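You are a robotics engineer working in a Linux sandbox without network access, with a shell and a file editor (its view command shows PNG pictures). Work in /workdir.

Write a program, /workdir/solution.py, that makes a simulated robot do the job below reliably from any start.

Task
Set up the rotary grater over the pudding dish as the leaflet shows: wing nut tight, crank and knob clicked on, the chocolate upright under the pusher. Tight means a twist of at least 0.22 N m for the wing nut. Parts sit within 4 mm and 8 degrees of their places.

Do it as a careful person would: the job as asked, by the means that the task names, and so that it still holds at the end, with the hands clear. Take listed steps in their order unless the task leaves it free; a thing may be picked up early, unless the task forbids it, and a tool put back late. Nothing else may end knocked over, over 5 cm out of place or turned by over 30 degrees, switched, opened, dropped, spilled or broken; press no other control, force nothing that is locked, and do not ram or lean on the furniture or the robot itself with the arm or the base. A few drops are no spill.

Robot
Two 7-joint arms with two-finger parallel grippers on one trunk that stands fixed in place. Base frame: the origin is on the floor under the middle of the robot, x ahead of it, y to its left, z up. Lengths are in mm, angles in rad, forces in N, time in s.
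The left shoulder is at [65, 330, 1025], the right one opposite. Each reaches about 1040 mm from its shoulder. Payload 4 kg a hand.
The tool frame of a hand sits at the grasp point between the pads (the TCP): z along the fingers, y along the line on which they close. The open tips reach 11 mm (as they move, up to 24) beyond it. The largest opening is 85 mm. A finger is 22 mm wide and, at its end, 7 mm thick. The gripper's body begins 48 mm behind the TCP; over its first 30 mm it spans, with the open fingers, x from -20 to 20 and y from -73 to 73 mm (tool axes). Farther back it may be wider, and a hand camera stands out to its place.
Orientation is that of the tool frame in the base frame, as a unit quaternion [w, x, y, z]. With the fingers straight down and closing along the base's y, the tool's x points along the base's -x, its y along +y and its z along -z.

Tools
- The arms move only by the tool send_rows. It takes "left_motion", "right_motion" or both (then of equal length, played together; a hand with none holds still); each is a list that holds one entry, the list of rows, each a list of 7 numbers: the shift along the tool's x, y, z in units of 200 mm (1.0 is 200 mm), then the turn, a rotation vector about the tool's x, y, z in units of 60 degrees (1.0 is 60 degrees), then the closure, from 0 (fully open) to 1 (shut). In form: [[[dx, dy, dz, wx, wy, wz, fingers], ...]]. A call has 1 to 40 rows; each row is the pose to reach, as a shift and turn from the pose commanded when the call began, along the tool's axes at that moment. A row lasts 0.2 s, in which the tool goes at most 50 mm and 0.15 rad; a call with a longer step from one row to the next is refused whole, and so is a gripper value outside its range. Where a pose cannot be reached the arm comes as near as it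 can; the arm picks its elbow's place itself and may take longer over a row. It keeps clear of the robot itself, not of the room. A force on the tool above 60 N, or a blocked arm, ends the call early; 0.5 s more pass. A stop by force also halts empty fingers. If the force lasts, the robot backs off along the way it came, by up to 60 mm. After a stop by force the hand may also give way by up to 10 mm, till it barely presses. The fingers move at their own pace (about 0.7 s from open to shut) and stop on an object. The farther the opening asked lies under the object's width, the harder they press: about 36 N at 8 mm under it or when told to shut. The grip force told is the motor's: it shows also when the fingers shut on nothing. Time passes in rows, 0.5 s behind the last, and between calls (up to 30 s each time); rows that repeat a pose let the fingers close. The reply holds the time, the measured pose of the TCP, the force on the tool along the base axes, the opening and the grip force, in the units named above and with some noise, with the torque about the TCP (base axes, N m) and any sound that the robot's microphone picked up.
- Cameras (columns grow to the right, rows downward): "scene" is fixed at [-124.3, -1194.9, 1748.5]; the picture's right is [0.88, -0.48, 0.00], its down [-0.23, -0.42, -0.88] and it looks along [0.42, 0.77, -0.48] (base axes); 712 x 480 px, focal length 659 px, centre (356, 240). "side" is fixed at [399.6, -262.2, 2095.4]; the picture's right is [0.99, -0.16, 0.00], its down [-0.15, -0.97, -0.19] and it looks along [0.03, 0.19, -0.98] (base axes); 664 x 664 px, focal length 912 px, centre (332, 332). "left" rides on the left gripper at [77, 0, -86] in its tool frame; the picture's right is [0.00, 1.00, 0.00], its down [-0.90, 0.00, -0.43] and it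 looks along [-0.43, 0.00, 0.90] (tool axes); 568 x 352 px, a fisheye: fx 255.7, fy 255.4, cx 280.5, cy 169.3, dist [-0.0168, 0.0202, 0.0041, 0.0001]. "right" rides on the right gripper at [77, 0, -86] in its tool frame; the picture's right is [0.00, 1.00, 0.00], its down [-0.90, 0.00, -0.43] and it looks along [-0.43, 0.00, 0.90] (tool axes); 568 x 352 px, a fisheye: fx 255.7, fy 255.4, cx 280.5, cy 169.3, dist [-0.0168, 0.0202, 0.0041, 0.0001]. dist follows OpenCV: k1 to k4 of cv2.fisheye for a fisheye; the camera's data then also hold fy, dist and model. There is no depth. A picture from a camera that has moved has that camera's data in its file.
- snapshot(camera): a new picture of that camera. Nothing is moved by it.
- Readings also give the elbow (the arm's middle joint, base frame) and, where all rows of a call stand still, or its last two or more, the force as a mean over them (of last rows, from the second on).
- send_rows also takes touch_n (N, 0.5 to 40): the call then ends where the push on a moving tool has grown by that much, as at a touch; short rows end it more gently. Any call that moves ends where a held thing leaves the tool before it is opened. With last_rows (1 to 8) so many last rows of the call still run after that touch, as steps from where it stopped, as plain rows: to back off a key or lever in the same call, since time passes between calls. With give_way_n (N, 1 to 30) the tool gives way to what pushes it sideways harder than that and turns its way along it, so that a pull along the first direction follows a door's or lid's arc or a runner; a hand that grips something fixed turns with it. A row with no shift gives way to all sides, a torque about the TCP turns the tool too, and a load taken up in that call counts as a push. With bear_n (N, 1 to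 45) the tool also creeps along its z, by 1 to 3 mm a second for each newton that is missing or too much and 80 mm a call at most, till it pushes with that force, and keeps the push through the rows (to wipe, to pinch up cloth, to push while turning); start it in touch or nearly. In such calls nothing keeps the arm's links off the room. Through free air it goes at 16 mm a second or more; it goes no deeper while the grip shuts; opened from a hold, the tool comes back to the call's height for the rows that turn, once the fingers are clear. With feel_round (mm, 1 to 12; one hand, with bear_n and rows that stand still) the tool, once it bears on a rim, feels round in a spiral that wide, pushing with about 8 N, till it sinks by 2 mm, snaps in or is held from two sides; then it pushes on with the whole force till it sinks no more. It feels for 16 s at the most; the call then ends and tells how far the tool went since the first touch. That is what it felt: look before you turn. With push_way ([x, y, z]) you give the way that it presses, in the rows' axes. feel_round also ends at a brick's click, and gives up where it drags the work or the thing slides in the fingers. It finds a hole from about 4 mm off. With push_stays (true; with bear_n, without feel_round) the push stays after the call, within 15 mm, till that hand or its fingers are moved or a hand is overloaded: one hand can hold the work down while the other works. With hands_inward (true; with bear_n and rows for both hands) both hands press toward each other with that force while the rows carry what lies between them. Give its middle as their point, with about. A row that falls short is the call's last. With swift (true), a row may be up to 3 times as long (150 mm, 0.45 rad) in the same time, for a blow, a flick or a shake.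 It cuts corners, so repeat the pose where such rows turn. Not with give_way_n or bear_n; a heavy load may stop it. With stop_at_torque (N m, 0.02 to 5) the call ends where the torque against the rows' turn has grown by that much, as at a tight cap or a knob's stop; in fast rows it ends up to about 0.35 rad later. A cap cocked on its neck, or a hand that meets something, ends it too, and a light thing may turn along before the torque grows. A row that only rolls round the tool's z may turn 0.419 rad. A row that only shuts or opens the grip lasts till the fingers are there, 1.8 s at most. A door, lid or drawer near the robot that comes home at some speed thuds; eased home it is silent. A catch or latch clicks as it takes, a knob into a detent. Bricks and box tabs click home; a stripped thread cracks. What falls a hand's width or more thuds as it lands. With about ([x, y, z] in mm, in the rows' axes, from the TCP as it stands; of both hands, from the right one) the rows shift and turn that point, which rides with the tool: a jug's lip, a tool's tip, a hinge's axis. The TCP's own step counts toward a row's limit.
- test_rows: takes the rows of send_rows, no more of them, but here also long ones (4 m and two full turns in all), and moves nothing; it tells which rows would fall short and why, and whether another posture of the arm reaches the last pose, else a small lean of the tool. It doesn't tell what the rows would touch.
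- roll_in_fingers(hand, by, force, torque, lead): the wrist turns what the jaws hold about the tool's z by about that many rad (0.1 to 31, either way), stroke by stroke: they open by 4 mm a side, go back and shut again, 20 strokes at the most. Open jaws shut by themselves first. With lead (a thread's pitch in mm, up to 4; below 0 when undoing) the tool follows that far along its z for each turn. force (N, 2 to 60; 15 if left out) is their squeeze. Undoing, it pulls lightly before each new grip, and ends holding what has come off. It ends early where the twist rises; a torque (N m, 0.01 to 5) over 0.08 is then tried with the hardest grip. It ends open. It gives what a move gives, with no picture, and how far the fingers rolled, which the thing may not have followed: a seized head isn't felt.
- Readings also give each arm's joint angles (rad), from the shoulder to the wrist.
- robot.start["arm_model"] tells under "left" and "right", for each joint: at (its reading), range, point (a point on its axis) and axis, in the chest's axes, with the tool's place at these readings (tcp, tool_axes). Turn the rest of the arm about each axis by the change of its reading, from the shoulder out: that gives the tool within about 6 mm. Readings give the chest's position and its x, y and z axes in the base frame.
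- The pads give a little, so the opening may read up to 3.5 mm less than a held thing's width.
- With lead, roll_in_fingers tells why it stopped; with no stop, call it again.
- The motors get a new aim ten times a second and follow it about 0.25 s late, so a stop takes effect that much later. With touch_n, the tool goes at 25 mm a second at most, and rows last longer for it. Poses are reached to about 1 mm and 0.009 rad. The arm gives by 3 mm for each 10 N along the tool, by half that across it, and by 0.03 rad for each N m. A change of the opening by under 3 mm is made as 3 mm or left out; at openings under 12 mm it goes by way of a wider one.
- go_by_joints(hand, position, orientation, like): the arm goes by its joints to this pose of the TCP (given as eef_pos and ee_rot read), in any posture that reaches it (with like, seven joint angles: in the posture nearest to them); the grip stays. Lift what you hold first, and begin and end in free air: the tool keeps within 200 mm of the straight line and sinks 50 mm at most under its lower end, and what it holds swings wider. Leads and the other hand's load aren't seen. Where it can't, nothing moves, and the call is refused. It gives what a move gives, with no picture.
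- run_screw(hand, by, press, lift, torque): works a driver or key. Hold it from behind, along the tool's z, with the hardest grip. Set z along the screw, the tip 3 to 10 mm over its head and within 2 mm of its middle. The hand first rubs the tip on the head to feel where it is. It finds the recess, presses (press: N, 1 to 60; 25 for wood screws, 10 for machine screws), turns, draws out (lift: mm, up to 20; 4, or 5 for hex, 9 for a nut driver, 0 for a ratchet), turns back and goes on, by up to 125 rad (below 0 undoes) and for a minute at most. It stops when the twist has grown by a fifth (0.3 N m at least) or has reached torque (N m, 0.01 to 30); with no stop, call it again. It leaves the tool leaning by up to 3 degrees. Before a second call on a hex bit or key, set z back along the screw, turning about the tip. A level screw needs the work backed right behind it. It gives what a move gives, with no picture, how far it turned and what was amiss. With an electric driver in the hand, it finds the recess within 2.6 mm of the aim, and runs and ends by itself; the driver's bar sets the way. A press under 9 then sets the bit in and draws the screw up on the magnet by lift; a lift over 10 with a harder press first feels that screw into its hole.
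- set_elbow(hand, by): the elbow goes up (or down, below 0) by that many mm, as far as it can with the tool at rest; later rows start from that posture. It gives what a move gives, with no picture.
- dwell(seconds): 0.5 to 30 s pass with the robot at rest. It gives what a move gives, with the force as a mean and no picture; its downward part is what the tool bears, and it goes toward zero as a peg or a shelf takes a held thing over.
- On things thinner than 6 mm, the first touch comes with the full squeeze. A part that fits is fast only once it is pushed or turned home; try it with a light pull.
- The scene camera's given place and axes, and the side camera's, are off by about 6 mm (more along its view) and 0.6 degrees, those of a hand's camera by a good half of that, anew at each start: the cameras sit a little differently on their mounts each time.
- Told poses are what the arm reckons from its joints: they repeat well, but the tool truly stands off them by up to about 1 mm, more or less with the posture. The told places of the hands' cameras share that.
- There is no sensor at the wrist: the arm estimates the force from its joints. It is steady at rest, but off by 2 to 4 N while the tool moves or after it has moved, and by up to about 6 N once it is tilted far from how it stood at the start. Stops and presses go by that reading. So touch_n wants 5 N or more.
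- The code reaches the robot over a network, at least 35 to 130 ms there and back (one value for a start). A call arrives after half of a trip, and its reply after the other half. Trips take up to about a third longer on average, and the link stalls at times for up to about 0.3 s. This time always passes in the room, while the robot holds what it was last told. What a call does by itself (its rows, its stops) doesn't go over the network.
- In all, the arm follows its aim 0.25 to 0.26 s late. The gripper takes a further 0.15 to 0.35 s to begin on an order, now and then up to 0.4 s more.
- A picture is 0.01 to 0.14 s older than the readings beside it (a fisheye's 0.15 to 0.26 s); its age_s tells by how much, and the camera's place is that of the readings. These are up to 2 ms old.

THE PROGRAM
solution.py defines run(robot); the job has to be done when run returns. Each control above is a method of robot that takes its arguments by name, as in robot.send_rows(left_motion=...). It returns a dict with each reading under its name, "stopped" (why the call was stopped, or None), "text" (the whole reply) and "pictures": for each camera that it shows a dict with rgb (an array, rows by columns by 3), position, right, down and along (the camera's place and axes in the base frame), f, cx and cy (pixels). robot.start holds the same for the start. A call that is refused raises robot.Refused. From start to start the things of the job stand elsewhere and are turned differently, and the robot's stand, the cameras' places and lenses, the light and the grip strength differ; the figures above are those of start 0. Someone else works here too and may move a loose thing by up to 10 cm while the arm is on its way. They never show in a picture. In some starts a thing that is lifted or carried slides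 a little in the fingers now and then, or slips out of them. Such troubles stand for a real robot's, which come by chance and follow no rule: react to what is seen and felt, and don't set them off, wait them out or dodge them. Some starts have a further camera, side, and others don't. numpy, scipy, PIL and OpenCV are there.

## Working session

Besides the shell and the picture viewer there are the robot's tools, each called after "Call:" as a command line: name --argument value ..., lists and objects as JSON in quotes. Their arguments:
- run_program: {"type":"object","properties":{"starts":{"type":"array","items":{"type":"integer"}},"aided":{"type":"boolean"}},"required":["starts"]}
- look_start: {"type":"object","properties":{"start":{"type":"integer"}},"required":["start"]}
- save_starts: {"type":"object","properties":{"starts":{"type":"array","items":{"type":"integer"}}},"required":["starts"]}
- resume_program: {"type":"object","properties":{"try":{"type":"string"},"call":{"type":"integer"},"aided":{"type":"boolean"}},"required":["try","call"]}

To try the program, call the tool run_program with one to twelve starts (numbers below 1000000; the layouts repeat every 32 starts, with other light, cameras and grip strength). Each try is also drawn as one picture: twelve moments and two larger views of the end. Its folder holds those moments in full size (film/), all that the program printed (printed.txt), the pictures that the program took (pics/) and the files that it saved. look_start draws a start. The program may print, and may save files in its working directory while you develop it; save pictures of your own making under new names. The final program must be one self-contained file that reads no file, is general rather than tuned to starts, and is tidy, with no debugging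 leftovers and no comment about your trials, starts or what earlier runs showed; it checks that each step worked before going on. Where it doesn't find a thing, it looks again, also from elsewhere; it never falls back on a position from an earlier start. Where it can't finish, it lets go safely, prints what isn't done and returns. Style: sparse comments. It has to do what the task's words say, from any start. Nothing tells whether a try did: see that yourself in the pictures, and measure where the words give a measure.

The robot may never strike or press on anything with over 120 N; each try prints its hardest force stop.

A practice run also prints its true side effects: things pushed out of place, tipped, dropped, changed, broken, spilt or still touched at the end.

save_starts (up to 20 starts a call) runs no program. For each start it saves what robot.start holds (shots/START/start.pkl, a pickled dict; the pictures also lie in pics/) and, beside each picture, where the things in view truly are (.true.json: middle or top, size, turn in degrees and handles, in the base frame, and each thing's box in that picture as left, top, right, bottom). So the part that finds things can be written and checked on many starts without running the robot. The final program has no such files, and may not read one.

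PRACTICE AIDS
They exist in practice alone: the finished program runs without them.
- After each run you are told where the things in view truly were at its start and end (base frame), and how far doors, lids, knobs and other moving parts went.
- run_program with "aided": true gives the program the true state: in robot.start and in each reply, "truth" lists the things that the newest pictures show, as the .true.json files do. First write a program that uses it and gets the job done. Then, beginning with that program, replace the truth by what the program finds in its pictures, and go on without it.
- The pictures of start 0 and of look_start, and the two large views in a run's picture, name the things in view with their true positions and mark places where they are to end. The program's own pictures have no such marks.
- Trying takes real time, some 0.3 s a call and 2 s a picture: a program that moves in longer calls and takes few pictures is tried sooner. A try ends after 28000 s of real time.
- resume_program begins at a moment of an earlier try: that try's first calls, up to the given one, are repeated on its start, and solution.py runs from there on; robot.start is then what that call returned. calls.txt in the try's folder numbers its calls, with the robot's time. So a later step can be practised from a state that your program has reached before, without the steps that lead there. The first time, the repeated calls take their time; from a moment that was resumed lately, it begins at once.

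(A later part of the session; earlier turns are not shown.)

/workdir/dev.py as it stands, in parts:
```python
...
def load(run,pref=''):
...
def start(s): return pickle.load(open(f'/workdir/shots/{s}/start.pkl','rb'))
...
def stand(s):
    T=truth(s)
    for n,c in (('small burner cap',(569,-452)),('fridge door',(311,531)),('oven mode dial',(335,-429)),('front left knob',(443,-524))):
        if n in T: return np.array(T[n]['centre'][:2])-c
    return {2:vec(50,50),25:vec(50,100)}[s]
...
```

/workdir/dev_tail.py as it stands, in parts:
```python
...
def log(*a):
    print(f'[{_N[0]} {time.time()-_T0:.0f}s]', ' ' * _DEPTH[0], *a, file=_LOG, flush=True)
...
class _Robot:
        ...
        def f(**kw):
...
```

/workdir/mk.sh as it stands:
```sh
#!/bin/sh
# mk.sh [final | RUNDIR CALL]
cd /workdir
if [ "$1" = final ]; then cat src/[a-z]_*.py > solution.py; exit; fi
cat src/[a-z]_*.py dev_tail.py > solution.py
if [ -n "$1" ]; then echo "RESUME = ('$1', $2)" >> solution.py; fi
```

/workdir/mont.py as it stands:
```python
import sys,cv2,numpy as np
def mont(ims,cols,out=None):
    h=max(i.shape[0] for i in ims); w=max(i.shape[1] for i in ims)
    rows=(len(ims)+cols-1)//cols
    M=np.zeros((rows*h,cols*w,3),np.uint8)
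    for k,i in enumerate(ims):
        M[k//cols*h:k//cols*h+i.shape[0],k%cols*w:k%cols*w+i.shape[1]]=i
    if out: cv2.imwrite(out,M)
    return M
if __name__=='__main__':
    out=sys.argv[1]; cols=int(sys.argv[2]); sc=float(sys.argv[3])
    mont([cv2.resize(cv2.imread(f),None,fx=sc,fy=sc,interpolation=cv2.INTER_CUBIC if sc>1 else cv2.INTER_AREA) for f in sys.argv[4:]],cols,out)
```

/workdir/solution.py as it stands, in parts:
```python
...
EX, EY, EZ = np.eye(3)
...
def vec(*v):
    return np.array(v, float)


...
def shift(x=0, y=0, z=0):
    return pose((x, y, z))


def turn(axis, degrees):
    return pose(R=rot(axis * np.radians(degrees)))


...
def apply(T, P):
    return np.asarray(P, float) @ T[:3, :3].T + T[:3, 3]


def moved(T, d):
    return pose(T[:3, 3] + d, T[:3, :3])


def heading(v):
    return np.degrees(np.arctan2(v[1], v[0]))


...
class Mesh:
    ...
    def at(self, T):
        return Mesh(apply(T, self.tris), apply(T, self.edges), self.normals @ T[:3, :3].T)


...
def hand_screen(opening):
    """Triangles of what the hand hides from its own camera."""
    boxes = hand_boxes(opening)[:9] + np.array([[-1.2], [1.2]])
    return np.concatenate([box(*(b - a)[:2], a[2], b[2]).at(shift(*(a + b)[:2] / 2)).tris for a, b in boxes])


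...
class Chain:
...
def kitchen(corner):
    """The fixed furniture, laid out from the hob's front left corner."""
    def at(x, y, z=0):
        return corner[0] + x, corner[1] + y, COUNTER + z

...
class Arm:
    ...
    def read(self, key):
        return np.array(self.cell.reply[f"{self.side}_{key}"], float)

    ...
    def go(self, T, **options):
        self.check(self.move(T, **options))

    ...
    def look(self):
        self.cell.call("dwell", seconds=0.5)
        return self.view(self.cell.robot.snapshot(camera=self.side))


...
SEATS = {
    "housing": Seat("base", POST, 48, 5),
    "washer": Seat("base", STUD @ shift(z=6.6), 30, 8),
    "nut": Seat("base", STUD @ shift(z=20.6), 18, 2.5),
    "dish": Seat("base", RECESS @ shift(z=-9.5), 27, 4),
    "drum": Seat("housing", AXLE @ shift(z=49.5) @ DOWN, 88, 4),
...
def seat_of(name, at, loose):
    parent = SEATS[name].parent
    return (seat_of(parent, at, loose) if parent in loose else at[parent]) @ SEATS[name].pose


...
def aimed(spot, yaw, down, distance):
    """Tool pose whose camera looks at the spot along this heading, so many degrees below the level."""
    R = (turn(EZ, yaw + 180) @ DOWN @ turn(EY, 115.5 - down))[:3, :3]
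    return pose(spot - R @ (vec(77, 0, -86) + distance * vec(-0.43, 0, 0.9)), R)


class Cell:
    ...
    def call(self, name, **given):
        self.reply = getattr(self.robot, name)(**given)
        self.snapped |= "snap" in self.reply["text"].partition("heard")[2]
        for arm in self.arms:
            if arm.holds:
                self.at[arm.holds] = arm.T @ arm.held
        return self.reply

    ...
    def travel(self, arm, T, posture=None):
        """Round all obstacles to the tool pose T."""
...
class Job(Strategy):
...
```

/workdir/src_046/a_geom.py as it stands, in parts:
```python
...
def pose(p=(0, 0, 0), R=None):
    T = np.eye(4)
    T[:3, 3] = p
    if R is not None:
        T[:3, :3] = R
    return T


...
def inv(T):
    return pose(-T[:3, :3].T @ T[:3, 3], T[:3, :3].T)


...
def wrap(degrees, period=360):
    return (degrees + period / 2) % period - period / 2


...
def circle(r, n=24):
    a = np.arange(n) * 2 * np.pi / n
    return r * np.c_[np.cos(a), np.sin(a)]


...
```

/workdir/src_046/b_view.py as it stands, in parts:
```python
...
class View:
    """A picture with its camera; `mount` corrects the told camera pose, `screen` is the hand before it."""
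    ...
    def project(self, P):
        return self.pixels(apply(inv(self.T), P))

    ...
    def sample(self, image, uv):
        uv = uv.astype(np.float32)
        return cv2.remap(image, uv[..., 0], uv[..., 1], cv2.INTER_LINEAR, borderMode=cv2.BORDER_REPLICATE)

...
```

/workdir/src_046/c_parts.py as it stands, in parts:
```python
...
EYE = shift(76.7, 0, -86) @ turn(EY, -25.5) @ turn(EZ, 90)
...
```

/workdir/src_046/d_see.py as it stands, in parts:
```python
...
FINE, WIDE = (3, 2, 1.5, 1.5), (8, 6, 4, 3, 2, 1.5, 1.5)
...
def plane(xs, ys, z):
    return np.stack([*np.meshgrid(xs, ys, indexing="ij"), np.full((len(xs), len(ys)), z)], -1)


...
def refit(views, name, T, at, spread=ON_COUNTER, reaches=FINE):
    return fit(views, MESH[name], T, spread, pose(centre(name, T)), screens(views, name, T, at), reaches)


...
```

```bash
cd /workdir && cat src/g_arm.py; sed -n 1,108p src/i_cell.py
```

```text
# ---------------------------------------------------------------- the arms

class Trouble(Exception):
    """A step went wrong and can be tried again."""


class NoWay(Trouble):
    """An arm finds no free way to its goal."""


class Lost(Exception):
    """The job can't be finished."""


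def between(A, B, s):
    return pose(A[:3, 3] + s * (B[:3, 3] - A[:3, 3]), A[:3, :3] @ rot(s * rotvec(inv(A) @ B)))


class Arm:
    def __init__(self, cell, side):
        self.cell, self.side = cell, side
        self.chain = Chain(cell.reply["arm_model"][side], vec(*cell.reply["chest position"]))
        self.mount = np.eye(4)
        self.closure = float(np.clip(1 - self.opening / 85, 0, 1))
        self.holds = self.held = self.width = None

    def read(self, key):
        return np.array(self.cell.reply[f"{self.side}_{key}"], float)

    T = property(lambda self: read_pose(self.cell.reply, self.side))
    q = property(lambda self: self.read("joint angles"))
    force = property(lambda self: self.read("contact_force"))
    moment = property(lambda self: self.read("moment"))
    opening = property(lambda self: float(self.read("opening")))

    def rows(self, poses):
        steps = [inv(self.T) @ T for T in poses]
        return [[[*(D[:3, 3] / 200).tolist(), *(rotvec(D) / np.radians(60)).tolist(), self.closure] for D in steps]]

    def follow(self, poses, **options):
        """Through these poses, a row each; more rows where a step is too long for one."""
        path = []
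        for A, B in zip([self.T, *poses], poses):
            far, turned = gap(A, B)
            n = int(max(far / 45, turned / 8.2)) + 1
            path += [between(A, B, k / n) for k in range(1, n + 1)]
        reply = self.cell.call("send_rows", **{self.side + "_motion": self.rows(path[:40])}, **options)
        return reply if len(path) <= 40 or self.mishap(reply) else self.follow(path[40:], **options)

    def move(self, T, step=25, rest=1, **options):
        """Straight to T, `step` mm a row."""
        far, turned = gap(self.T, T)
        n = int(max(far / step, turned / 7)) + 1
        return self.follow([between(self.T, T, k / n) for k in range(1, n + 1)] + [T] * rest, **options)

    def slide(self, d, **options):
        return self.move(moved(self.T, d), **options)

    def go(self, T, **options):
        self.check(self.move(T, **options))

    def open_to(self, opening, T=None):
        self.closure = float(np.clip(1 - opening / 85, 0, 1))
        return self.follow([self.T if T is None else T] * 3)

    def hop(self, q, T=None, splits=2):
        """Through free air to the posture q."""
        T = self.chain.forward(q)[2][0] if T is None else T
        try:
            reply = self.cell.call("go_by_joints", hand=self.side, position=T[:3, 3].tolist(), orientation=quaternion(T), like=q.tolist())
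        except self.cell.robot.Refused:
            if splits:
                self.hop(self.q + 0.45 * (q - self.q), None, splits - 1)
                return self.hop(q, T, splits - 1)
            reply = self.move(T)
        self.check(reply)

    def mishap(self, reply):
        if self.holds and self.opening < self.width - 5:
            return f"the {self.holds} has slipped out of the fingers"
        if "out of reach" in reply["text"] or "leant on" in reply["text"]:
            return f"the {self.side} arm is hindered"
        return reply["stopped"]

    def check(self, reply):
        if self.mishap(reply):
            raise Trouble(self.mishap(reply))

    def view(self, reply):
        return View(reply["pictures"][self.side], self.mount, apply(self.T, hand_screen(self.opening)))

    def look(self):
        self.cell.call("dwell", seconds=0.5)
        return self.view(self.cell.robot.snapshot(camera=self.side))


# ---------------------------------------------------------------- getting about

PARKED = {side: pose((150, 300 * s, 1150)) @ turn(EZ, 90 * s) @ DOWN for side, s in (("left", 1), ("right", -1))}


def aimed(spot, yaw, down, distance):
    """Tool pose whose camera looks at the spot along this heading, so many degrees below the level."""
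    R = (turn(EZ, yaw + 180) @ DOWN @ turn(EY, 115.5 - down))[:3, :3]
    return pose(spot - R @ (vec(77, 0, -86) + distance * vec(-0.43, 0, 0.9)), R)


class Cell:
    """The robot, the furniture, and where the parts were last seen."""

    def __init__(self, robot):
        self.robot, self.reply = robot, robot.start
        self.right, self.left = self.arms = [Arm(self, side) for side in ("right", "left")]
        self.at, self.loose = {}, set(SEATS)
        self.corner = self.room = None
        self.snapped, self.busy, self.setbacks = False, None, Counter()

    def call(self, name, **given):
        self.reply = getattr(self.robot, name)(**given)
        self.snapped |= "snap" in self.reply["text"].partition("heard")[2]
        for arm in self.arms:
            if arm.holds:
                self.at[arm.holds] = arm.T @ arm.held
        return self.reply

    @property
    def walls(self):
        return {name: planes for name, planes in self.room.items() if name != "counter"}

    def other(self, arm):
        return self.left if arm is self.right else self.right

    def over_counter(self, P, margin=0):
        P = P[..., :2] - self.corner
        return ((P > vec(-48, 0) + margin) & (P < vec(302, 525) - margin)).all(-1)

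    def on_counter(self, x, y, z=0):
        return vec(*(self.corner + (x, y)), COUNTER + z)

    def obstacles(self):
        if not self.at:
            return np.array([self.on_counter(x, y, 130) for x in range(-40, 300, 15) for y in range(0, 525, 15)])
        return cloud({name: T for name, T in self.at.items() if name not in (self.right.holds, self.left.holds)})

    def space(self, arm, points=None, hand=None, alone=False):
        other = self.other(arm)
        balls = line_of_balls(other.chain.shoulder - 280 * EZ, other.chain.shoulder, 70, 6)
        if not alone:
            C, r = arm_balls(other.chain, other.q, hand_balls(other.opening))
            balls = np.r_[np.c_[C[0], r], balls]
        if hand is None:
            hand = hand_balls(arm.opening, apply(arm.held, CLOUD[arm.holds]) if arm.holds else None)
        return Space(arm.chain, hand, self.room, balls, self.obstacles() if points is None else points)

    def travel(self, arm, T, posture=None):
        """Round all obstacles to the tool pose T."""
        space = self.space(arm)
        if posture is None:
            Q, cost = space.postures(T, 14)
            if not len(Q):
                raise Trouble(f"the {arm.side} arm can't reach its goal")
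            posture = Q[(cost + 2 * np.linalg.norm(Q - arm.q, axis=1)).argmin()]
        path = space.route(arm.q, posture)
        if path is None:
            raise NoWay(f"the {arm.side} arm finds no free way")
        stops = [q for a, b in zip(path, path[1:]) for q in np.linspace(a, b, int(np.abs(b - a)[:6].max() / 0.8) + 2)[1:]]
        for q in stops[:-1]:
            arm.hop(q)
        arm.hop(posture, T)

    def parked(self, arm):
        return gap(arm.T, PARKED[arm.side])[0] < 10

    def park(self, arm):
        other = self.other(arm)
        try:
            if not self.parked(arm):
                self.travel(arm, PARKED[arm.side])
        except NoWay:
            if self.parked(other) or other.holds:
                raise
            for each in (other, arm):
                self.travel(each, PARKED[each.side])

    def withdraw(self, arm):
        """Out from among the things, by the straight ways that leave hand and arm most room."""
        points, space = self.obstacles(), self.space(arm)
        for _ in range(4):
            T = arm.T
            if space.hand_room(T) > 14 and T[2, 3] > COUNTER + 65 and space.link_room(T, arm.q) > 8:
                return

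            def room(way):
                poses = [moved(T, d * way) for d in (4, 10, 20, 35)]
                close = sum(min(hand_clearance(A, round(arm.opening), points), 9) for A in poses)
                links = space.link_room(poses[-1], arm.q)
                return 2 * close + space.hand_room(poses[-1]) / 2 + 5 * way[2] + min(links, 25) / 2 + 6 * min(links - 10, 0)

            back, ahead = -T[:3, 2], unit(T[:3, 2] * vec(1, 1, 0))
            ways = [unit(way) for way in (back, EZ, back + EZ, back + T[:3, 0], back - T[:3, 0], EZ + ahead / 2, EZ - EY / 2)]
            arm.move(moved(T, 35 * max(ways, key=room)), step=10, touch_n=15)
```

```bash
cd /workdir && ./mk.sh final && cat >> solution.py <<'EOF'

def run(robot):
    import pickle
    robot.start.setdefault('arm_model', pickle.load(open('/workdir/shots/21/start.pkl', 'rb'))['arm_model'])
    job = Job(robot); arm = job.right
    job.corner = vec(396, -262); job.room = kitchen(job.corner)
    job.at = dict(base=shift(475, 1, 900) @ turn(EZ, -100)); job.loose = set(SEATS)
    for n in list(SEATS)[:-1]:
        job.at[n] = seat_of(n, job.at, job.loose); job.loose.discard(n)
    job.at['chocolate'] = moved(job.at['chocolate'], -27.3 * EZ)
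    spot = apply(job.at['chocolate'], 30 * EZ); out = []
    yaw0 = heading(arm.T[:3, 0]); print('yaw0', yaw0)
    for yaw, dist, n in ((0, 160, 30), (0, 120, 12), (0, 220, 12), (90, 160, 12), (-90, 160, 12)):
        T = aimed(spot, yaw0 + yaw, 90, dist)
        if yaw == 0: arm.go(T)
        else: job.travel(arm, T)
        job.call('dwell', seconds=0.5)
        R = [robot.snapshot(camera='right') for _ in range(n)]
        print(yaw, dist, [(t['name'], t['centre'], t['yaw'], t['tilt']) for t in R[-1]['truth'] if t['name'] in ('chocolate chunk', 'grater hopper')])
        out.append((yaw, dist, [r['pictures']['right'] for r in R], apply(arm.T, hand_screen(85))))
    pickle.dump((out, job.at), open('ch.pkl', 'wb'))
EOF
./py -c "
exec(open('/workdir/dev.py').read()); print(stand(21))"
```

```text
[ 0. 50.]
```

Call:
resume_program --try "046_start85" --call 527 --aided true

```text
start 85: the program crashed; ended at 1118 s after 60 calls; force stops 0; side effects: none; picture: runs/047_start85/film.png
truly, at the start (base frame, mm): grater base middle [475.0, 1.0, 927.0], turned -100.0 degrees; grater housing middle [506.0, 171.0, 965.0], turned -111.0 degrees; thick washer middle [570.0, -137.0, 904.0], turned -120.0 degrees; pudding dish middle [657.0, 196.0, 918.0], turned -7.0 degrees; grater drum middle [654.0, 90.0, 929.0], turned -104.0 degrees; grater hopper middle [623.0, -203.0, 920.0], turned -41.0 degrees; chocolate chunk middle [484.0, -152.0, 915.0], turned -36.0 degrees; grater pusher middle [424.0, -153.0, 928.0], turned 160.0 degrees; wing nut middle [413.0, 209.0, 909.0], turned -174.0 degrees; grater crank middle [663.0, -92.0, 915.0], turned 94.0 degrees; crank knob middle [589.0, -67.0, 912.0], turned -137.0 degrees; drum rest middle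 [654.0, 93.0, 906.0], turned -96.0 degrees; small burner cap middle [569.0, -402.0, 931.0], turned -90.0 degrees; small burner crown middle [569.0, -402.0, 923.0], turned -90.0 degrees; pan support middle [569.0, -402.0, 931.0], turned -90.0 degrees; front left knob middle [443.0, -474.0, 921.0], turned to 0.0 degrees (shut 0.0, open 160.0)
truly, at the end (base frame, mm): grater base middle [475.0, 1.0, 927.0], turned -100.0 degrees; grater housing middle [463.0, -29.0, 983.0], turned -100.0 degrees; thick washer middle [429.0, -20.0, 929.0], turned 179.0 degrees; pudding dish middle [497.0, 35.0, 927.0], turned -159.0 degrees; grater drum middle [485.0, -31.0, 1007.0], turned 170.0 degrees; grater hopper middle [485.0, -30.0, 1057.0], turned -100.0 degrees; chocolate chunk middle [486.0, -29.0, 1045.0], turned -110.0 degrees; grater pusher middle [424.0, -153.0, 928.0], turned 160.0 degrees; wing nut middle [429.0, -21.0, 942.0], turned 27.0 degrees; grater crank middle [477.0, -78.0, 984.0], turned -139.0 degrees; crank knob middle [474.0, -90.0, 956.0], turned 169.0 degrees; fridge door middle [311.0, 581.0, 1262.0], turned to 0.0 degrees (shut 0.0, open 112.0); drum rest middle [653.0, 93.0, 906.0], turned -95.0 degrees; grater leaflet middle [832.0, -1.0, 1033.0], turned -90.0 degrees; top left drawer unit drawer middle [578.0, 8.0, 780.0], slid to 0.0 (shut 0.0, open 470.0); small burner cap middle [569.0, -402.0, 931.0], turned -90.0 degrees
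truly, parts that move: front left knob turns from 0 (shut) to 160 (open) degrees: 0 at the start, 0 to 0 on the way, 0 at the end; oven mode dial turns from 0 (shut) to 270 (open) degrees: 0 at the start, 0 to 0 on the way, 0 at the end; fridge door turns from 0 (shut) to 112 (open) degrees: 0 at the start, 0 to 0 on the way, 0 at the end; back left knob turns from 0 (shut) to 160 (open) degrees: 0 at the start, 0 to 0 on the way, 0 at the end; top left drawer unit drawer slides from 0 (shut) to 470 (open) mm: 0 at the start, 0 to 0 on the way, 0 at the end; second left drawer unit drawer slides from 0 (shut) to 470 (open) mm: 0 at the start, 0 to 0 on the way, 0 at the end
yaw0 79.72615825989332
0 160 [('grater hopper', [485.0, -30.0, 1057.0], -100.0, 0), ('chocolate chunk', [486.0, -29.0, 1045.0], -110.0, 5)]
0 120 [('grater hopper', [485.0, -30.0, 1057.0], -100.0, 0), ('chocolate chunk', [486.0, -29.0, 1045.0], -110.0, 5)]
0 220 [('grater hopper', [485.0, -30.0, 1057.0], -100.0, 0), ('chocolate chunk', [486.0, -29.0, 1045.0], -110.0, 5)]
Traceback (most recent call last):
  File "solution.py", line 2449, in run
    else: job.travel(arm, T)
          ~~~~~~~~~~^^^^^^^^
  File "solution.py", line 1462, in travel
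    raise Trouble(f"the {arm.side} arm can't reach its goal")
<run_path>.Trouble: the right arm can't reach its goal
```

```bash
cd /workdir && ./mk.sh final; ls runs/047_start85/pics | grep png | tr '\n' ' ' | cut -c1-300; cat > v/ch47.py <<'EOF'
exec(open('/workdir/dev.py').read())
F=sorted(glob.glob('runs/047_start85/pics/*_right.png'))[-54:]
def pv(f):
    p=json.load(open(f[:-3]+'json')); p['rgb']=cv2.imread(f)[...,::-1].copy(); v=View(p); v.screen=apply(v.told@inv(EYE),hand_screen(85)); return v
V=[pv(f) for f in F]; G=[V[:30],V[30:42],V[42:]]
top=shift(485,-30,900+18+142.5)@turn(EZ,-100)
P=plane(np.arange(-22,22.1,0.5),np.arange(-22,22.1,0.5),0); middle=np.abs(P).max(-1)<6; ims=[]
for g in G:
    c=np.mean([v.sample(v.channels,v.project(apply(top,P))) for v in g],0); light,red,yellow=c.transpose(2,0,1); level=np.median(light[middle]); print(level,g[0].T[:3,3])
    hue=(red-0.6*yellow)/np.maximum(light,level); h=hue-np.median(hue[middle])
    for a in (light/level/2,0.6+h/0.7,red/level/1.5,0.2+yellow/level/1.5):
        ims.append(cv2.cvtColor(cv2.resize((np.clip(a,0,1)*255).astype(np.uint8),None,fx=4,fy=4,interpolation=cv2.INTER_CUBIC),cv2.COLOR_GRAY2BGR))
mont(ims,4,'/tmp/m.png')
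EOF
./py v/ch47.py
```

```text
586_right.png 587_right.png 588_right.png 589_right.png 590_right.png 591_right.png 592_right.png 593_right.png 594_right.png 595_right.png 596_right.png 597_right.png 598_right.png 599_right.png 600_right.png 601_right.png 602_right.png 603_right.png 604_right.png 605_right.png 606_right.png 607_ri
5.4680266 [ 486.1  -31.6 1221.1]
4.8203454 [ 485.   -30.5 1180.9]
5.1802545 [ 486.   -30.8 1279.3]
```

View /tmp/m.png

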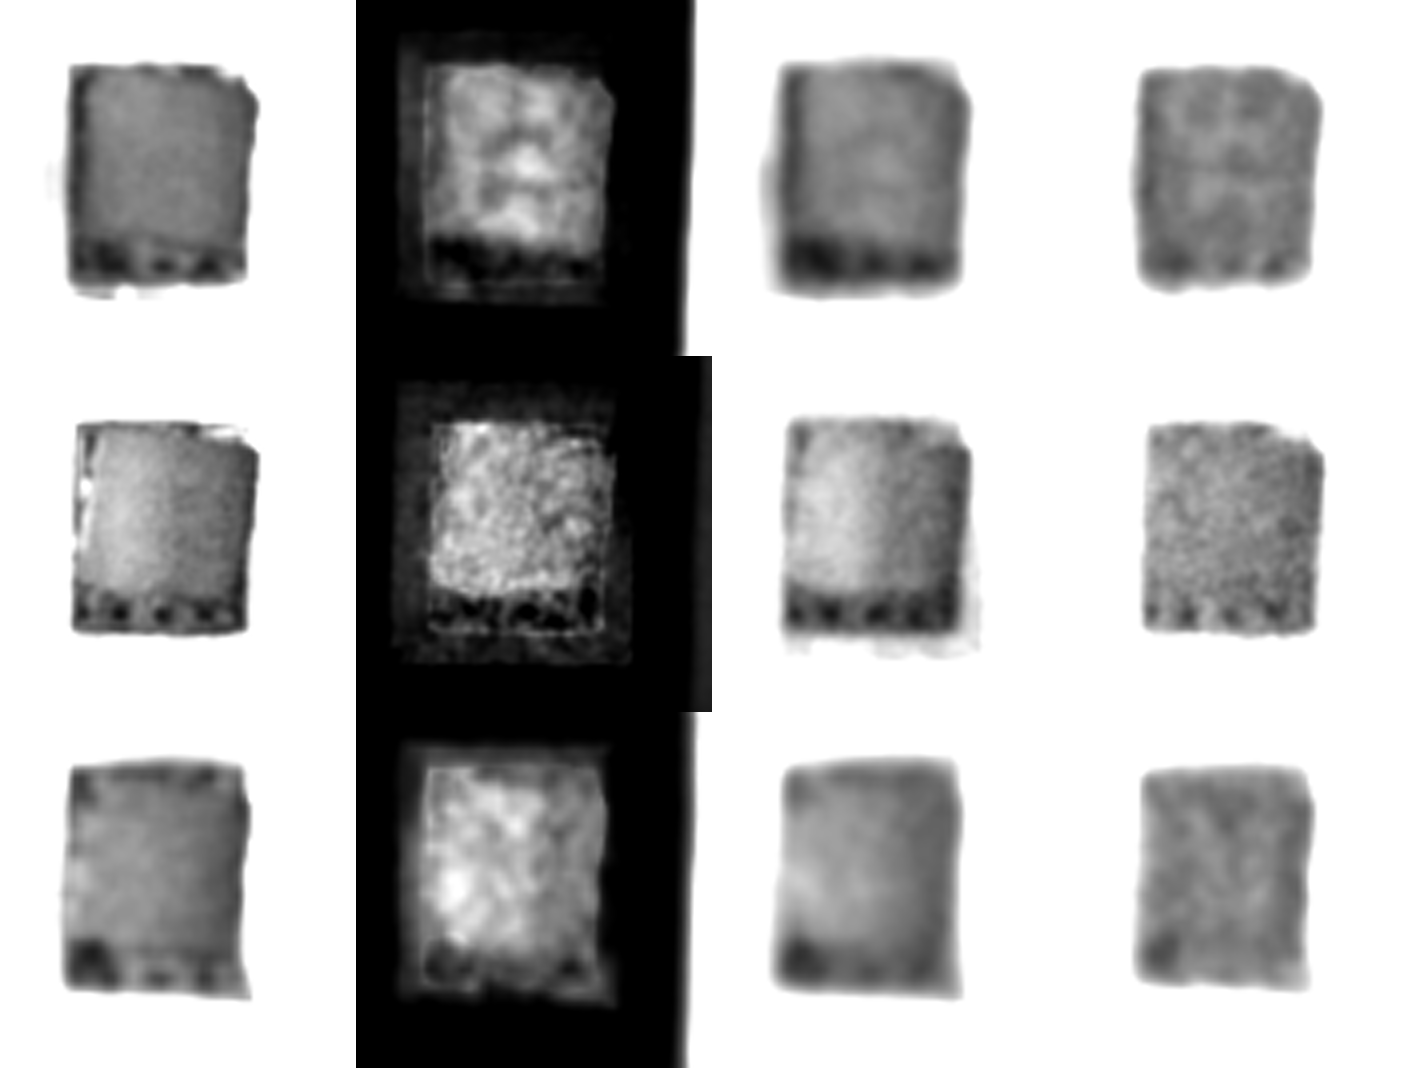

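```bash
cd /workdir && ./mk.sh final && cat > exp_ring.py <<'EOF'

def run(robot):
    import pickle
    robot.start.setdefault('arm_model', pickle.load(open('/workdir/shots/21/start.pkl', 'rb'))['arm_model'])
    job = Job(robot); arm = min(job.arms, key=job.parked)
    robot.snapshot(camera=arm.side)
    t = {t['name']: t for t in robot.snapshot(camera=arm.side)['truth']}
    h, c = t['grater hopper'], t['chocolate chunk']; print(h['centre'], h['yaw'], c['centre'], c['yaw'], c['tilt'])
    spot = vec(*h['centre'][:2], 1060.5); out = []
    yaw0 = heading(arm.T[:3, 0])
    for dist, r in ((128, 5), (128, 10), (128, 15), (160, 15)):
        V = []
        for d in circle(r, 8):
            arm.go(moved(aimed(spot, yaw0, 90, dist), vec(*d, 0)), touch_n=10)
            V.append((arm.look().pic, apply(arm.T, hand_screen(85))))
        out.append((dist, r, V))
    pickle.dump((out, h, c), open('ch.pkl', 'wb'))
EOF
cat exp_ring.py >> solution.py; grep -n "def circle" -A4 src/a_geom.py
```

```text
93:def circle(r, n=24):
94-    a = np.arange(n) * 2 * np.pi / n
95-    return r * np.c_[np.cos(a), np.sin(a)]
96-
97-
```

Call:
resume_program --try "046_start85" --call 527 --aided true

```text
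start 85: the program ran to its end; ended at 1185 s after 98 calls; force stops 0; side effects: none; picture: runs/048_start85/film.png
truly, at the start (base frame, mm): grater base middle [475.0, 1.0, 927.0], turned -100.0 degrees; grater housing middle [506.0, 171.0, 965.0], turned -111.0 degrees; thick washer middle [570.0, -137.0, 904.0], turned -120.0 degrees; pudding dish middle [657.0, 196.0, 918.0], turned -7.0 degrees; grater drum middle [654.0, 90.0, 929.0], turned -104.0 degrees; grater hopper middle [623.0, -203.0, 920.0], turned -41.0 degrees; chocolate chunk middle [484.0, -152.0, 915.0], turned -36.0 degrees; grater pusher middle [424.0, -153.0, 928.0], turned 160.0 degrees; wing nut middle [413.0, 209.0, 909.0], turned -174.0 degrees; grater crank middle [663.0, -92.0, 915.0], turned 94.0 degrees; crank knob middle [589.0, -67.0, 912.0], turned -137.0 degrees; drum rest middle [654.0, 93.0, 906.0], turned -96.0 degrees; small burner cap middle [569.0, -402.0, 931.0], turned -90.0 degrees; small burner crown middle [569.0, -402.0, 923.0], turned -90.0 degrees; pan support middle [569.0, -402.0, 931.0], turned -90.0 degrees; front left knob middle [443.0, -474.0, 921.0], turned to 0.0 degrees (shut 0.0, open 160.0)
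truly, at the end (base frame, mm): grater base middle [475.0, 1.0, 927.0], turned -100.0 degrees; grater housing middle [463.0, -29.0, 983.0], turned -100.0 degrees; thick washer middle [429.0, -20.0, 929.0], turned 179.0 degrees; pudding dish middle [497.0, 35.0, 927.0], turned -159.0 degrees; grater drum middle [485.0, -31.0, 1007.0], turned 170.0 degrees; grater hopper middle [485.0, -30.0, 1057.0], turned -100.0 degrees; chocolate chunk middle [486.0, -29.0, 1045.0], turned -110.0 degrees; grater pusher middle [424.0, -153.0, 928.0], turned 160.0 degrees; wing nut middle [429.0, -21.0, 942.0], turned 27.0 degrees; grater crank middle [477.0, -78.0, 984.0], turned -139.0 degrees; crank knob middle [474.0, -90.0, 956.0], turned 169.0 degrees; drum rest middle [653.0, 93.0, 906.0], turned -95.0 degrees; fridge door middle [311.0, 581.0, 1262.0], turned to 0.0 degrees (shut 0.0, open 112.0); top left drawer unit drawer middle [578.0, 8.0, 780.0], slid to 0.0 (shut 0.0, open 470.0); grater leaflet middle [832.0, -1.0, 1033.0], turned -90.0 degrees; small burner cap middle [569.0, -402.0, 931.0], turned -90.0 degrees
truly, parts that move: front left knob turns from 0 (shut) to 160 (open) degrees: 0 at the start, 0 to 0 on the way, 0 at the end; fridge door turns from 0 (shut) to 112 (open) degrees: 0 at the start, 0 to 0 on the way, 0 at the end; top left drawer unit drawer slides from 0 (shut) to 470 (open) mm: 0 at the start, 0 to 0 on the way, 0 at the end
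[485.0, -30.0, 1057.0] -100.0 [486.0, -29.0, 1045.0] -110.0 5
```

```bash
cd /workdir && ./mk.sh final; cat > v/ch48.py <<'EOF'
exec(open('/workdir/dev.py').read())
P, twists = plane(np.arange(-20, 20.1, 0.5), np.arange(-20, 20.1, 0.5), 0), np.arange(-16, 17)
near, far = np.sort(np.abs(P[..., :2]), -1).transpose(2, 0, 1); middle=far<6
def est(C,lo=-0.5,hi=0.15,sig=1.5,ky=0.6,half=11.2,frac=0.85,kb=0):
    square = ((half - far) * np.exp(-0.5 * ((half - far) / sig) ** 2) * (near < 10)).astype(np.float32)
    scores=[]
    for c in C:
        light,red,yellow=c.transpose(2,0,1); level=np.median(light[middle])+1e-3
        hue=(red-ky*yellow)/np.maximum(light,level)
        like=np.clip(hue-np.median(hue[middle]),lo,hi)-kb*np.clip(np.log(np.maximum(light,0.1)/level)-0.15,0,0.6)
        scores.append(cv2.filter2D(like.astype(np.float32),-1,square)[middle])
    best=np.max(scores,1)
    x,y,_=apply(turn(EZ,twists[best.argmax()]),P[middle][scores[best.argmax()].argmax()])
    return vec(x,y,np.average(twists,weights=np.maximum(best-frac*best.max(),1e-9)))
ims=[]
for f in sys.argv[1:]:
  out,h,c=pickle.load(open(f'runs/{f}/ch.pkl','rb')); print(f,h['centre'],h['yaw'],c['centre'],c['yaw'],c['tilt'])
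  for dist,r,V in out:
    g=[View(p,None,s) for p,s in V]
    H=shift(*h['centre'][:2],918+119)@turn(EZ,wrap(h['yaw']+90,180)-90)
    m=max((refit(g,'hopper',moved(H,vec(a,b,0)),{},vec(3,3,0.3,0.1,0.1,1),WIDE) for a in (-2,2) for b in (-2,2)),key=share)
    top=m.pose@shift(z=23.5)
    C=np.array([np.mean([v.sample(v.channels,v.project(apply(top@turn(EZ,t),P))) for v in g],0) for t in twists])
    print(dist,r,(m.pose-H)[:3,3],est(C),est(C,-0.25,sig=1),est(C,-0.3,sig=1,kb=0.3),est(C,-0.5,sig=1,frac=0.93))
    light,red,yellow=C[16].transpose(2,0,1); level=np.median(light[middle])
    hue=(red-0.6*yellow)/np.maximum(light,level); hh=hue-np.median(hue[middle])
    for a in (light/level/2,0.6+hh/0.7):
        ims.append(cv2.cvtColor(cv2.resize((np.clip(a,0,1)*255).astype(np.uint8),None,fx=4,fy=4,interpolation=cv2.INTER_CUBIC),cv2.COLOR_GRAY2BGR))
mont(ims,4,'/tmp/m.png')
EOF
./py v/ch48.py 048_start85
```

```text
048_start85 [485.0, -30.0, 1057.0] -100.0 [486.0, -29.0, 1045.0] -110.0 5
128 5 [-1.48  0.24 -0.56] [-3.03 -0.29 -3.56] [-2.99  0.21 -4.12] [-3.01 -0.45 -1.81] [-2.99  0.21 -3.9 ]
128 10 [-1.74  0.17 -0.41] [-2.95  0.76 -2.36] [-2.9   0.91 -6.84] [-2.99  0.21 -3.51] [-2.95  0.76 -5.53]
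128 15 [-2.02  1.   -0.26] [-1.98  0.57 -1.31] [-1.45  1.08 -4.98] [-1.99  0.53 -2.17] [-2.    1.   -1.52]
160 15 [-2.28  1.66 -0.28] [-1.41  1.13 -5.33] [-1.39  1.6  -5.66] [-1.46  0.6  -5.45] [-1.41  1.13 -5.89]
```

View /tmp/m.png

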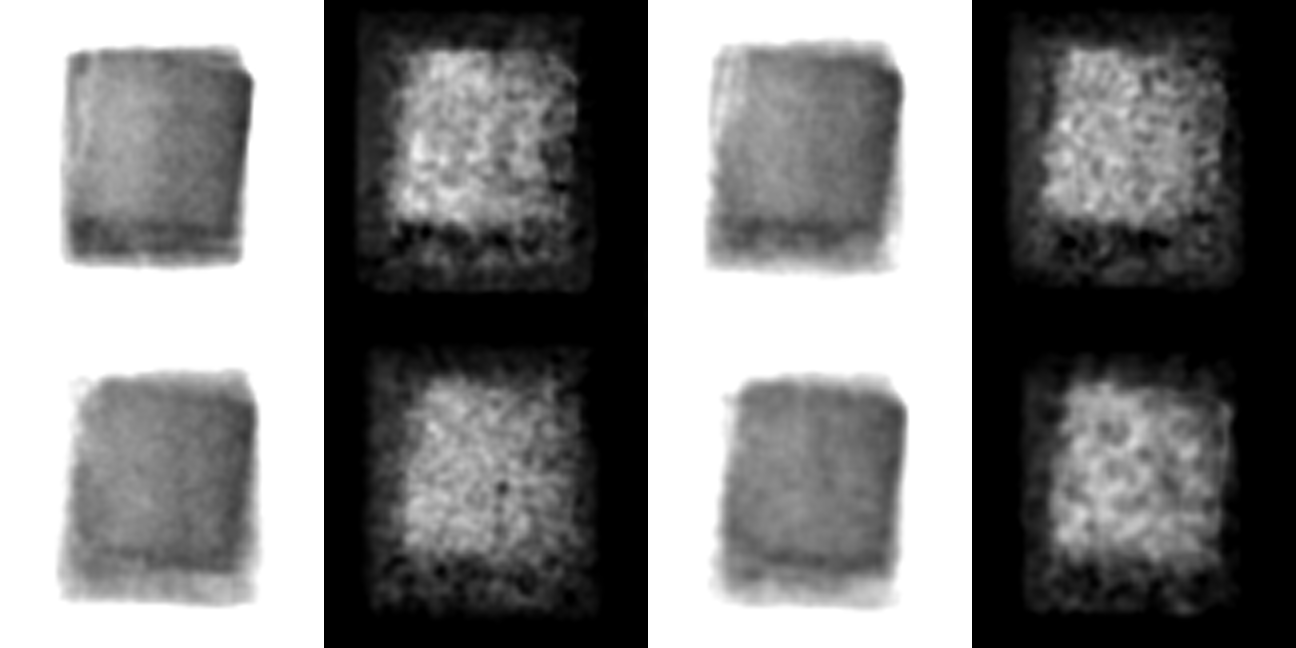

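```bash
cd /workdir && ./py - <<'EOF'
s=open('/workdir/v/ch48.py').read()
s=s.replace("ims=[]\nfor f","""def est2(C,sig=1.0,half=11.2,frac=0.85,hw=0,top=0.9,side=9):
    square = ((half - far) * np.exp(-0.5 * ((half - far) / sig) ** 2) * (near < side)).astype(np.float32)
    scores=[]
    for c in C:
        light,red,yellow=c.transpose(2,0,1); level=np.median(light[middle])+1e-3
        hue=(red-0.6*yellow)/np.maximum(light,level)
        like=hw*np.clip(hue-np.median(hue[middle]),-0.4,0.15)-np.clip(np.log(np.maximum(light,0.1)/level),-1,top)
        scores.append(cv2.filter2D(like.astype(np.float32),-1,square)[middle])
    best=np.max(scores,1)
    x,y,_=apply(turn(EZ,twists[best.argmax()]),P[middle][scores[best.argmax()].argmax()])
    return vec(x,y,np.average(twists,weights=np.maximum(best-frac*best.max(),1e-9)))
ims=[]
for f""").replace("est(C),est(C,-0.25,sig=1),est(C,-0.3,sig=1,kb=0.3),est(C,-0.5,sig=1,frac=0.93)","est2(C),est2(C,0.6),est2(C,0.6,hw=1),est2(C,1,hw=2),est2(C,0.6,top=0.4),est2(C,0.6,top=3)")
open('/workdir/v/ch48.py','w').write(s)
EOF
./py v/ch48.py 048_start85
```

```text
048_start85 [485.0, -30.0, 1057.0] -100.0 [486.0, -29.0, 1045.0] -110.0 5
128 5 [-1.48  0.24 -0.56] [ 1.46 -1.05 -2.06] [-2.58 -0.78 -3.38] [-2.58 -0.78 -3.47] [-2.52 -0.37 -3.16] [ 0.45 -1.02 -2.86] [ 5.5  -1.   -0.55]
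128 10 [-1.74  0.17 -0.41] [-2.52 -0.37 -3.09] [-2.52 -0.37 -4.24] [-2.53 -0.32 -3.99] [-2.53 -0.32 -3.86] [-2.02 -0.43 -3.58] [ 4.46 -1.16 -1.23]
128 15 [-2.02  1.   -0.26] [-1.5   0.1  -3.96] [-1.5   0.1  -4.94] [-1.49  0.13 -4.63] [-1.5   0.1  -3.76] [-1.    0.05 -3.02] [-1.49  0.13 -2.26]
160 15 [-2.28  1.66 -0.28] [-0.96  0.57 -4.79] [-1.    0.09 -4.85] [-0.96  0.57 -4.7 ] [-0.96  0.57 -5.31] [-1.    0.07 -4.43] [ 5.49  0.6  -1.71]
```

```bash
cd /workdir && sed -n 108,260p src/h_plan.py; cat src/l_next.py
```

```text
class Planner:
    """Plans for one part among the things `at` their poses; `holder` is the arm that has it already."""

    def __init__(self, cell, name, at, holder=None, mounted=()):
        self.cell, self.name, self.start, self.holder = cell, name, at[name], holder
        self.others = cloud({k: T for k, T in at.items() if k != name})
        self.loose = cKDTree(cloud({k: T for k, T in at.items() if k != name and k in cell.loose and k not in mounted}))
        self.bare = {arm: cell.space(arm, self.others, hand_balls(50), alone=True) for arm in cell.arms}
        self.known = {}

    def room_for(self, poses, opening):
        if not any(arm.chain.within_reach(poses[0]) for arm in self.cell.arms):
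            return 0
        corners = np.array([apply(T, hand_corners(opening)[2:]) for T in poses])
        free = min(room_gap(self.cell.walls, corners).min() - 4, corners[..., 2].min() - COUNTER + 1)
        for T in poses:
            if free > 4:
                free = min(free, hand_clearance(T, opening, self.others))
        return free

    def picks(self, G, width):
        """(cost, tool pose, the part in the tool's frame) for the pinch G on each like side of the part."""
        own = apply(self.start, CLOUD[self.name])
        for S in ALIKE[self.name]:
            T = self.start @ S @ G
            if T[2, 2] > -0.3 or abs(T[2, 1]) > 0.72:
                continue
            tips = np.r_[hand_corners(width)[:2], hand_corners(width + PLAY)[:2]]
            back = max(0, COUNTER + 1.2 - apply(T, tips)[..., 2].min()) / -T[2, 2]
            T = T @ shift(z=-back)
            free = self.room_for(upward(T), width + PLAY) if back < 7 else 0
            if free > 4 and min(hand_clearance(A, width + PLAY, own) for A in upward(T)[:2]) > 3:
                yield awkward(T, free) + back + 10 * T[2, 1] ** 2, T, inv(G @ shift(z=-round(back, 1)))

    def places(self, held, width, goals):
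        for goal in goals:
            T = goal.pose @ inv(held)
            free = self.room_for(way_in(T, goal.out), width + PLAY - 3) if T[2, 2] < -0.03 else 0
            if free > 4:
                yield awkward(T, free) + goal.cost, goal

    def open_to_part(self, goal):
        swept = [apply(moved(goal.pose, s * goal.out), CLOUD[self.name]) for s in (0, 0.5, 1)]
        return self.loose.query(np.concatenate(swept), distance_upper_bound=7)[0].min() > 6

    def grips(self):
        """(cost, width, tool pose, the part in the tool's frame) for all ways to take the part."""
        if self.holder:
            return [(0, round(self.holder.opening), self.holder.T, self.holder.held)]
        return [(cost + c, width, T, held)
                for frame, width, room, cost in pinches(self.name, self.start)
                for flip in ((0, 180) if len(SPINS[self.name]) == 1 else (0,))
                for tilt in range(-170, 171, 10)
                for c, T, held in self.picks(pinch(frame @ turn(EZ, flip), tilt, width, room), width)]

    def options(self, goals):
        goals, places, found = [goal for goal in goals if self.open_to_part(goal)], {}, []
        for cost, width, T, held in self.grips() if goals else ():
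            key = (held.round(1) + 0).tobytes()
            if key not in places:
                places[key] = list(self.places(held, width, goals))
            for c, goal in places[key]:
                turned = 3 - np.trace((T @ held)[:3, :3].T @ goal.pose[:3, :3])
                found.append((cost + c + turned, width, T, held, goal))
        return sorted(found, key=lambda option: option[0])

    def carry(self, space, pick, held, goal, long_way):
        """Tool poses that lift the part, take it low across the counter and bring it before its place."""
        first, last = moved(pick @ held, 40 * EZ), moved(goal.pose, goal.out)
        spin, way = rotvec(last @ inv(first)), last[:3, 3] - first[:3, 3]
        if long_way:
            spin = spin - 2 * np.pi * unit(spin)
        lifts, found = np.arange(0, 221, 20), []
        spare = max(0, 8 - (room_gap(space.room, apply(first @ inv(held), space.hand[:, :3])) - space.hand[:, 3]).min())
        for bend in (0, 70, -70, 140, -140):
            n = int(max(np.hypot(np.linalg.norm(way), 2.3 * bend) / 70, np.linalg.norm(spin) / 0.45)) + 1
            s = np.linspace(0, 1, 3 * n + 1)[:, None]
            track = first[:3, 3] + s * way + 4 * s * (1 - s) * bend * unit(np.cross(EZ, way))
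            if bend and not self.cell.over_counter(track[1:-1], 20).all():
                continue
            line = np.array([pose(p, rot(t * spin) @ first[:3, :3]) @ inv(held) for p, t in zip(track, s)])
            grid = np.array([shift(z=h) for h in lifts]) @ line[:, None]
            free = (space.hand_room(grid, spare) > 7) & space.chain.within_reach(grid)
            stretches = [free[max(k - 3, 0):k + 4].all(0) for k in range(0, len(line), 3)]
            if all(stretch.any() for stretch in stretches):
                poses = [column[stretch.argmax()] for column, stretch in zip(grid[::3], stretches)]
                found.append((np.mean([(T @ held)[2, 3] for T in poses]) + 0.15 * abs(bend), poses + [line[-1]]))
                if found[-1][0] < track[:, 2].mean() + 35:
                    break
        return min(found, key=lambda f: f[0])[1] if found else None

    def stage(self, arm, T):
        key = arm.side, T.round(1).tobytes()
            self.known[key] = self.bare[arm].postures(T, 14)

    def best(self, goals, also=None, effort=120):
        """The easiest plan that brings the part to one of the goals, or None."""
        best, tries = None, 0
        for cost, width, pick, held, goal in self.options(goals):
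            if tries > effort or best and (cost > best.cost or tries > 10):
                break
            for arm in [self.holder] if self.holder else self.cell.arms:
                ends = [(arm.q[None], np.zeros(1)) if self.holder else self.stage(arm, pick)]
                if len(ends[0][0]):
                    ends.append(self.stage(arm, goal.pose @ inv(held)))
                if not len(ends[-1][0]) or best and cost + sum(c.min() for _, c in ends) > best.cost:
                    continue
                tries += 1
                space = self.cell.space(arm, self.others, hand_balls(width, apply(held, CLOUD[self.name])), alone=True)
                for long_way in (False, True) if gap(pick @ held, goal.pose)[1] > 100 else (False,):
                    poses = self.carry(space, pick, held, goal, long_way)
                    if poses is None:
                        continue
                    stages = [space.postures(T, 14) for T in poses[:-1]] + [self.stage(arm, poses[-1])]
                    postures, strain = space.thread([ends[0], *stages, ends[1]], arm.q)
                    plan = Plan(cost + strain + 12 * self.cell.setbacks[self.name, arm], arm, self.name, width, held, pick, goal, poses, postures)
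                    if plan.cost < (best.cost if best else np.inf) and (also is None or also(plan)):
                        best = plan
        return best


def in_the_way(plan, at):
    """The things, nearest first, that the plan's hand or part comes close to."""
    poses = upward(plan.pick) + way_in(plan.goal.pose @ inv(plan.held), plan.goal.out)
    swept = cKDTree(np.concatenate([apply(T @ plan.held, CLOUD[plan.name]) for T in poses[4:]]))
    free = {}
    for name, T in at.items():
        P = apply(T, CLOUD[name])
        free[name] = min(swept.query(P)[0].min() - 2, *(hand_clearance(A, plan.width + PLAY, P) for A in poses))
    return sorted((name for name in free if free[name] < 8), key=free.get)


def disc(middle, radius):
    return np.concatenate([np.c_[middle[:2] + circle(r), np.full(24, COUNTER)] for r in np.linspace(10, radius, 5)])


def swept(plan):
    """Points of the hand and the part where they pass low over the counter."""
    poses = upward(plan.pick) + way_in(plan.goal.pose @ inv(plan.held), plan.goal.out)
    P = np.concatenate([apply(T, np.r_[hand_corners(plan.width + PLAY).reshape(-1, 3), apply(plan.held, CLOUD[plan.name])]) for T in poses])
    return P[P[:, 2] < COUNTER + 75]


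def wrench(base, swing, tilt):
    """The tool's pose on the wing nut, swung round the stud from the side away from the post."""
    return base @ STUD @ shift(z=16.5) @ turn(EZ, swing - 90) @ DOWN @ turn(EY, tilt) @ shift(7.5, 0, -2 - tip_reach(16))


def backing(drum):
    """(cost, tool pose) in which two fingers, 36 mm apart, rest against the end of the drum's collar."""


# ---------------------------------------------------------------- deciding what to move next

EASY = 40


class Strategy(Handler):
    def __init__(self, robot):
        super().__init__(robot)
        self.detours, self.shut, self.laid = Counter(), {}, set()

    def foreseen(self, name, at):
        """The things as they will stand when it is this part's turn."""
        return at | {part: seat_of(part, at, self.loose) for part in earlier(name) if part in self.loose}

    def seat_plan(self, name, at=None):
        """The plan that mounts the part now or, with the things `at` other poses, when its turn has come."""
        things = self.at if at is None else self.foreseen(name, at)
        planner = Planner(self, name, things, self.holder(name) if at is None else None, earlier(name))
        backed = (lambda plan: self.backing_pose(plan, things) is not None) if name in CLICKED else None
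        return planner.best(seat_goals(name, things, self.loose), backed, 120 if at is None else 40)

    def seat_cost(self, name, at):
        plan = self.seat_plan(name, at)
        return plan.cost if plan else np.inf

    def backing_pose(self, plan, at):
        """Tool pose and posture in which the other hand backs the drum while the plan's hand pushes."""
        arm, other = plan.arm, self.other(plan.arm)
        points = cloud({k: T for k, T in at.items() if k not in (plan.name, "drum")})
        space = self.space(other, points, hand_balls(36), alone=True)
        C, r = arm_balls(arm.chain, np.array(plan.postures[-2:]), hand_balls(plan.width))
        space.balls = np.r_[space.balls, np.c_[C[0], r], np.c_[C[1], r]]
        best = np.inf, None
        for cost, T in sorted(backing(at["drum"]), key=lambda option: option[0]):
            before = moved(T, 10 * at["drum"][:3, 2])
            if cost < best[0] and min(hand_clearance(A, 36, points) for A in [T] + upward(before)) > 6:
                Q, effort = space.thread([space.postures(A, 14) for A in (moved(before, 60 * EZ), T)], other.q)
                if cost + effort < best[0]:
                    best = cost + effort, (T, Q[0])
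        return best[1]

    def aside(self, name, keep_clear=()):
        """A plan that lays the part out of the way, if possible so that it is easy to mount from there."""
        return self.lay_anew(name, lambda at: min(self.seat_cost(name, at), 70), keep_clear)

    def shut_in(self, name):
        """Will the parts mounted before it leave hardly a way to take this one?"""
        def ways(at):
            planner = Planner(self, name, at)
            grips = (T for cost, _, T, _ in planner.grips() if cost < 30)
            return len(list(islice((T for T in grips if any(len(planner.stage(arm, T)[0]) for arm in self.arms)), 12)))

        if name not in self.shut or apart(name, self.shut[name][0], self.at[name])[0] > 5:
            then = ways({k: T for k, T in self.foreseen(name, self.at).items() if k not in later(name)})
            self.shut[name] = self.at[name], then < 5 and ways({k: self.at[k] for k in (name, "base")}) > 2 * then + 1
        return self.shut[name][1]

    def make_way(self, name):
        """A plan that moves a loose thing which hinders the mounting of this part."""
        others = {k: self.at[k] for k in self.loose - {name}}
        ideal = self.seat_plan(name, {k: T for k, T in self.at.items() if k not in others})
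        blockers = in_the_way(ideal, others) if ideal and ideal.cost < EASY else []
        return next(filter(None, (self.aside(k, swept(ideal)) for k in blockers)), None)

    def clear_round(self, name):
        """A plan that moves the nearest loose thing away from this part or its seat."""
        spots = np.array([centre(name, self.at[name]), centre(name, seat_of(name, self.at, self.loose))])
        far = {k: np.linalg.norm((spots - centre(k, self.at[k]))[:, :2], axis=1).min() - RADIUS[k] for k in self.loose - {name}}
        clear = np.concatenate([disc(spot, RADIUS[name] + 60) for spot in spots])
        return next(filter(None, (self.aside(k, clear) for k in sorted(far, key=far.get) if far[k] < RADIUS[name] + 55)), None)

    def next_move(self, name):
        """A plan, and whether it mounts the part or only makes way for that or for a later part."""
        holding = self.holder(name)
        for part in [] if holding else later(name):
            plan = self.detours[part] < 2 and self.shut_in(part) and self.aside(part, disc(self.at["base"][:3, 3], 125))
            if plan:
                self.detours[part] += 1
                return plan, False
        direct = self.seat_plan(name)
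        if direct and (self.detours[name] > 2 or direct.cost < EASY * (2 if holding or name in self.laid else 1)):
            return direct, True
        self.detours[name] += 1
        if self.detours[name] > 8:
            raise Lost(f"there is no way to bring the {name} to its place")
        plan = (not holding and self.make_way(name)) or self.lay_anew(name, lambda at: self.seat_cost(name, at))
        if direct and (not plan or plan.name == name and plan.cost > direct.cost + 5):
            return direct, True
        plan = plan or (self.aside(name) if holding else self.clear_round(name) or self.aside(name))
        if not plan and holding:
            raise Lost(f"there is no place to put the {name}")
        if not plan:
            self.missing.add(name)
            raise Trouble(f"there is no way to take the {name} as it seems to lie")
        self.laid.add(plan.name)
        return plan, False

    def set_aside(self, name, keep_clear=()):
        plan = self.aside(name, keep_clear)
        if plan is None:
            raise Lost(f"there is no place to put the {name} aside")
        self.set_down(plan)
```

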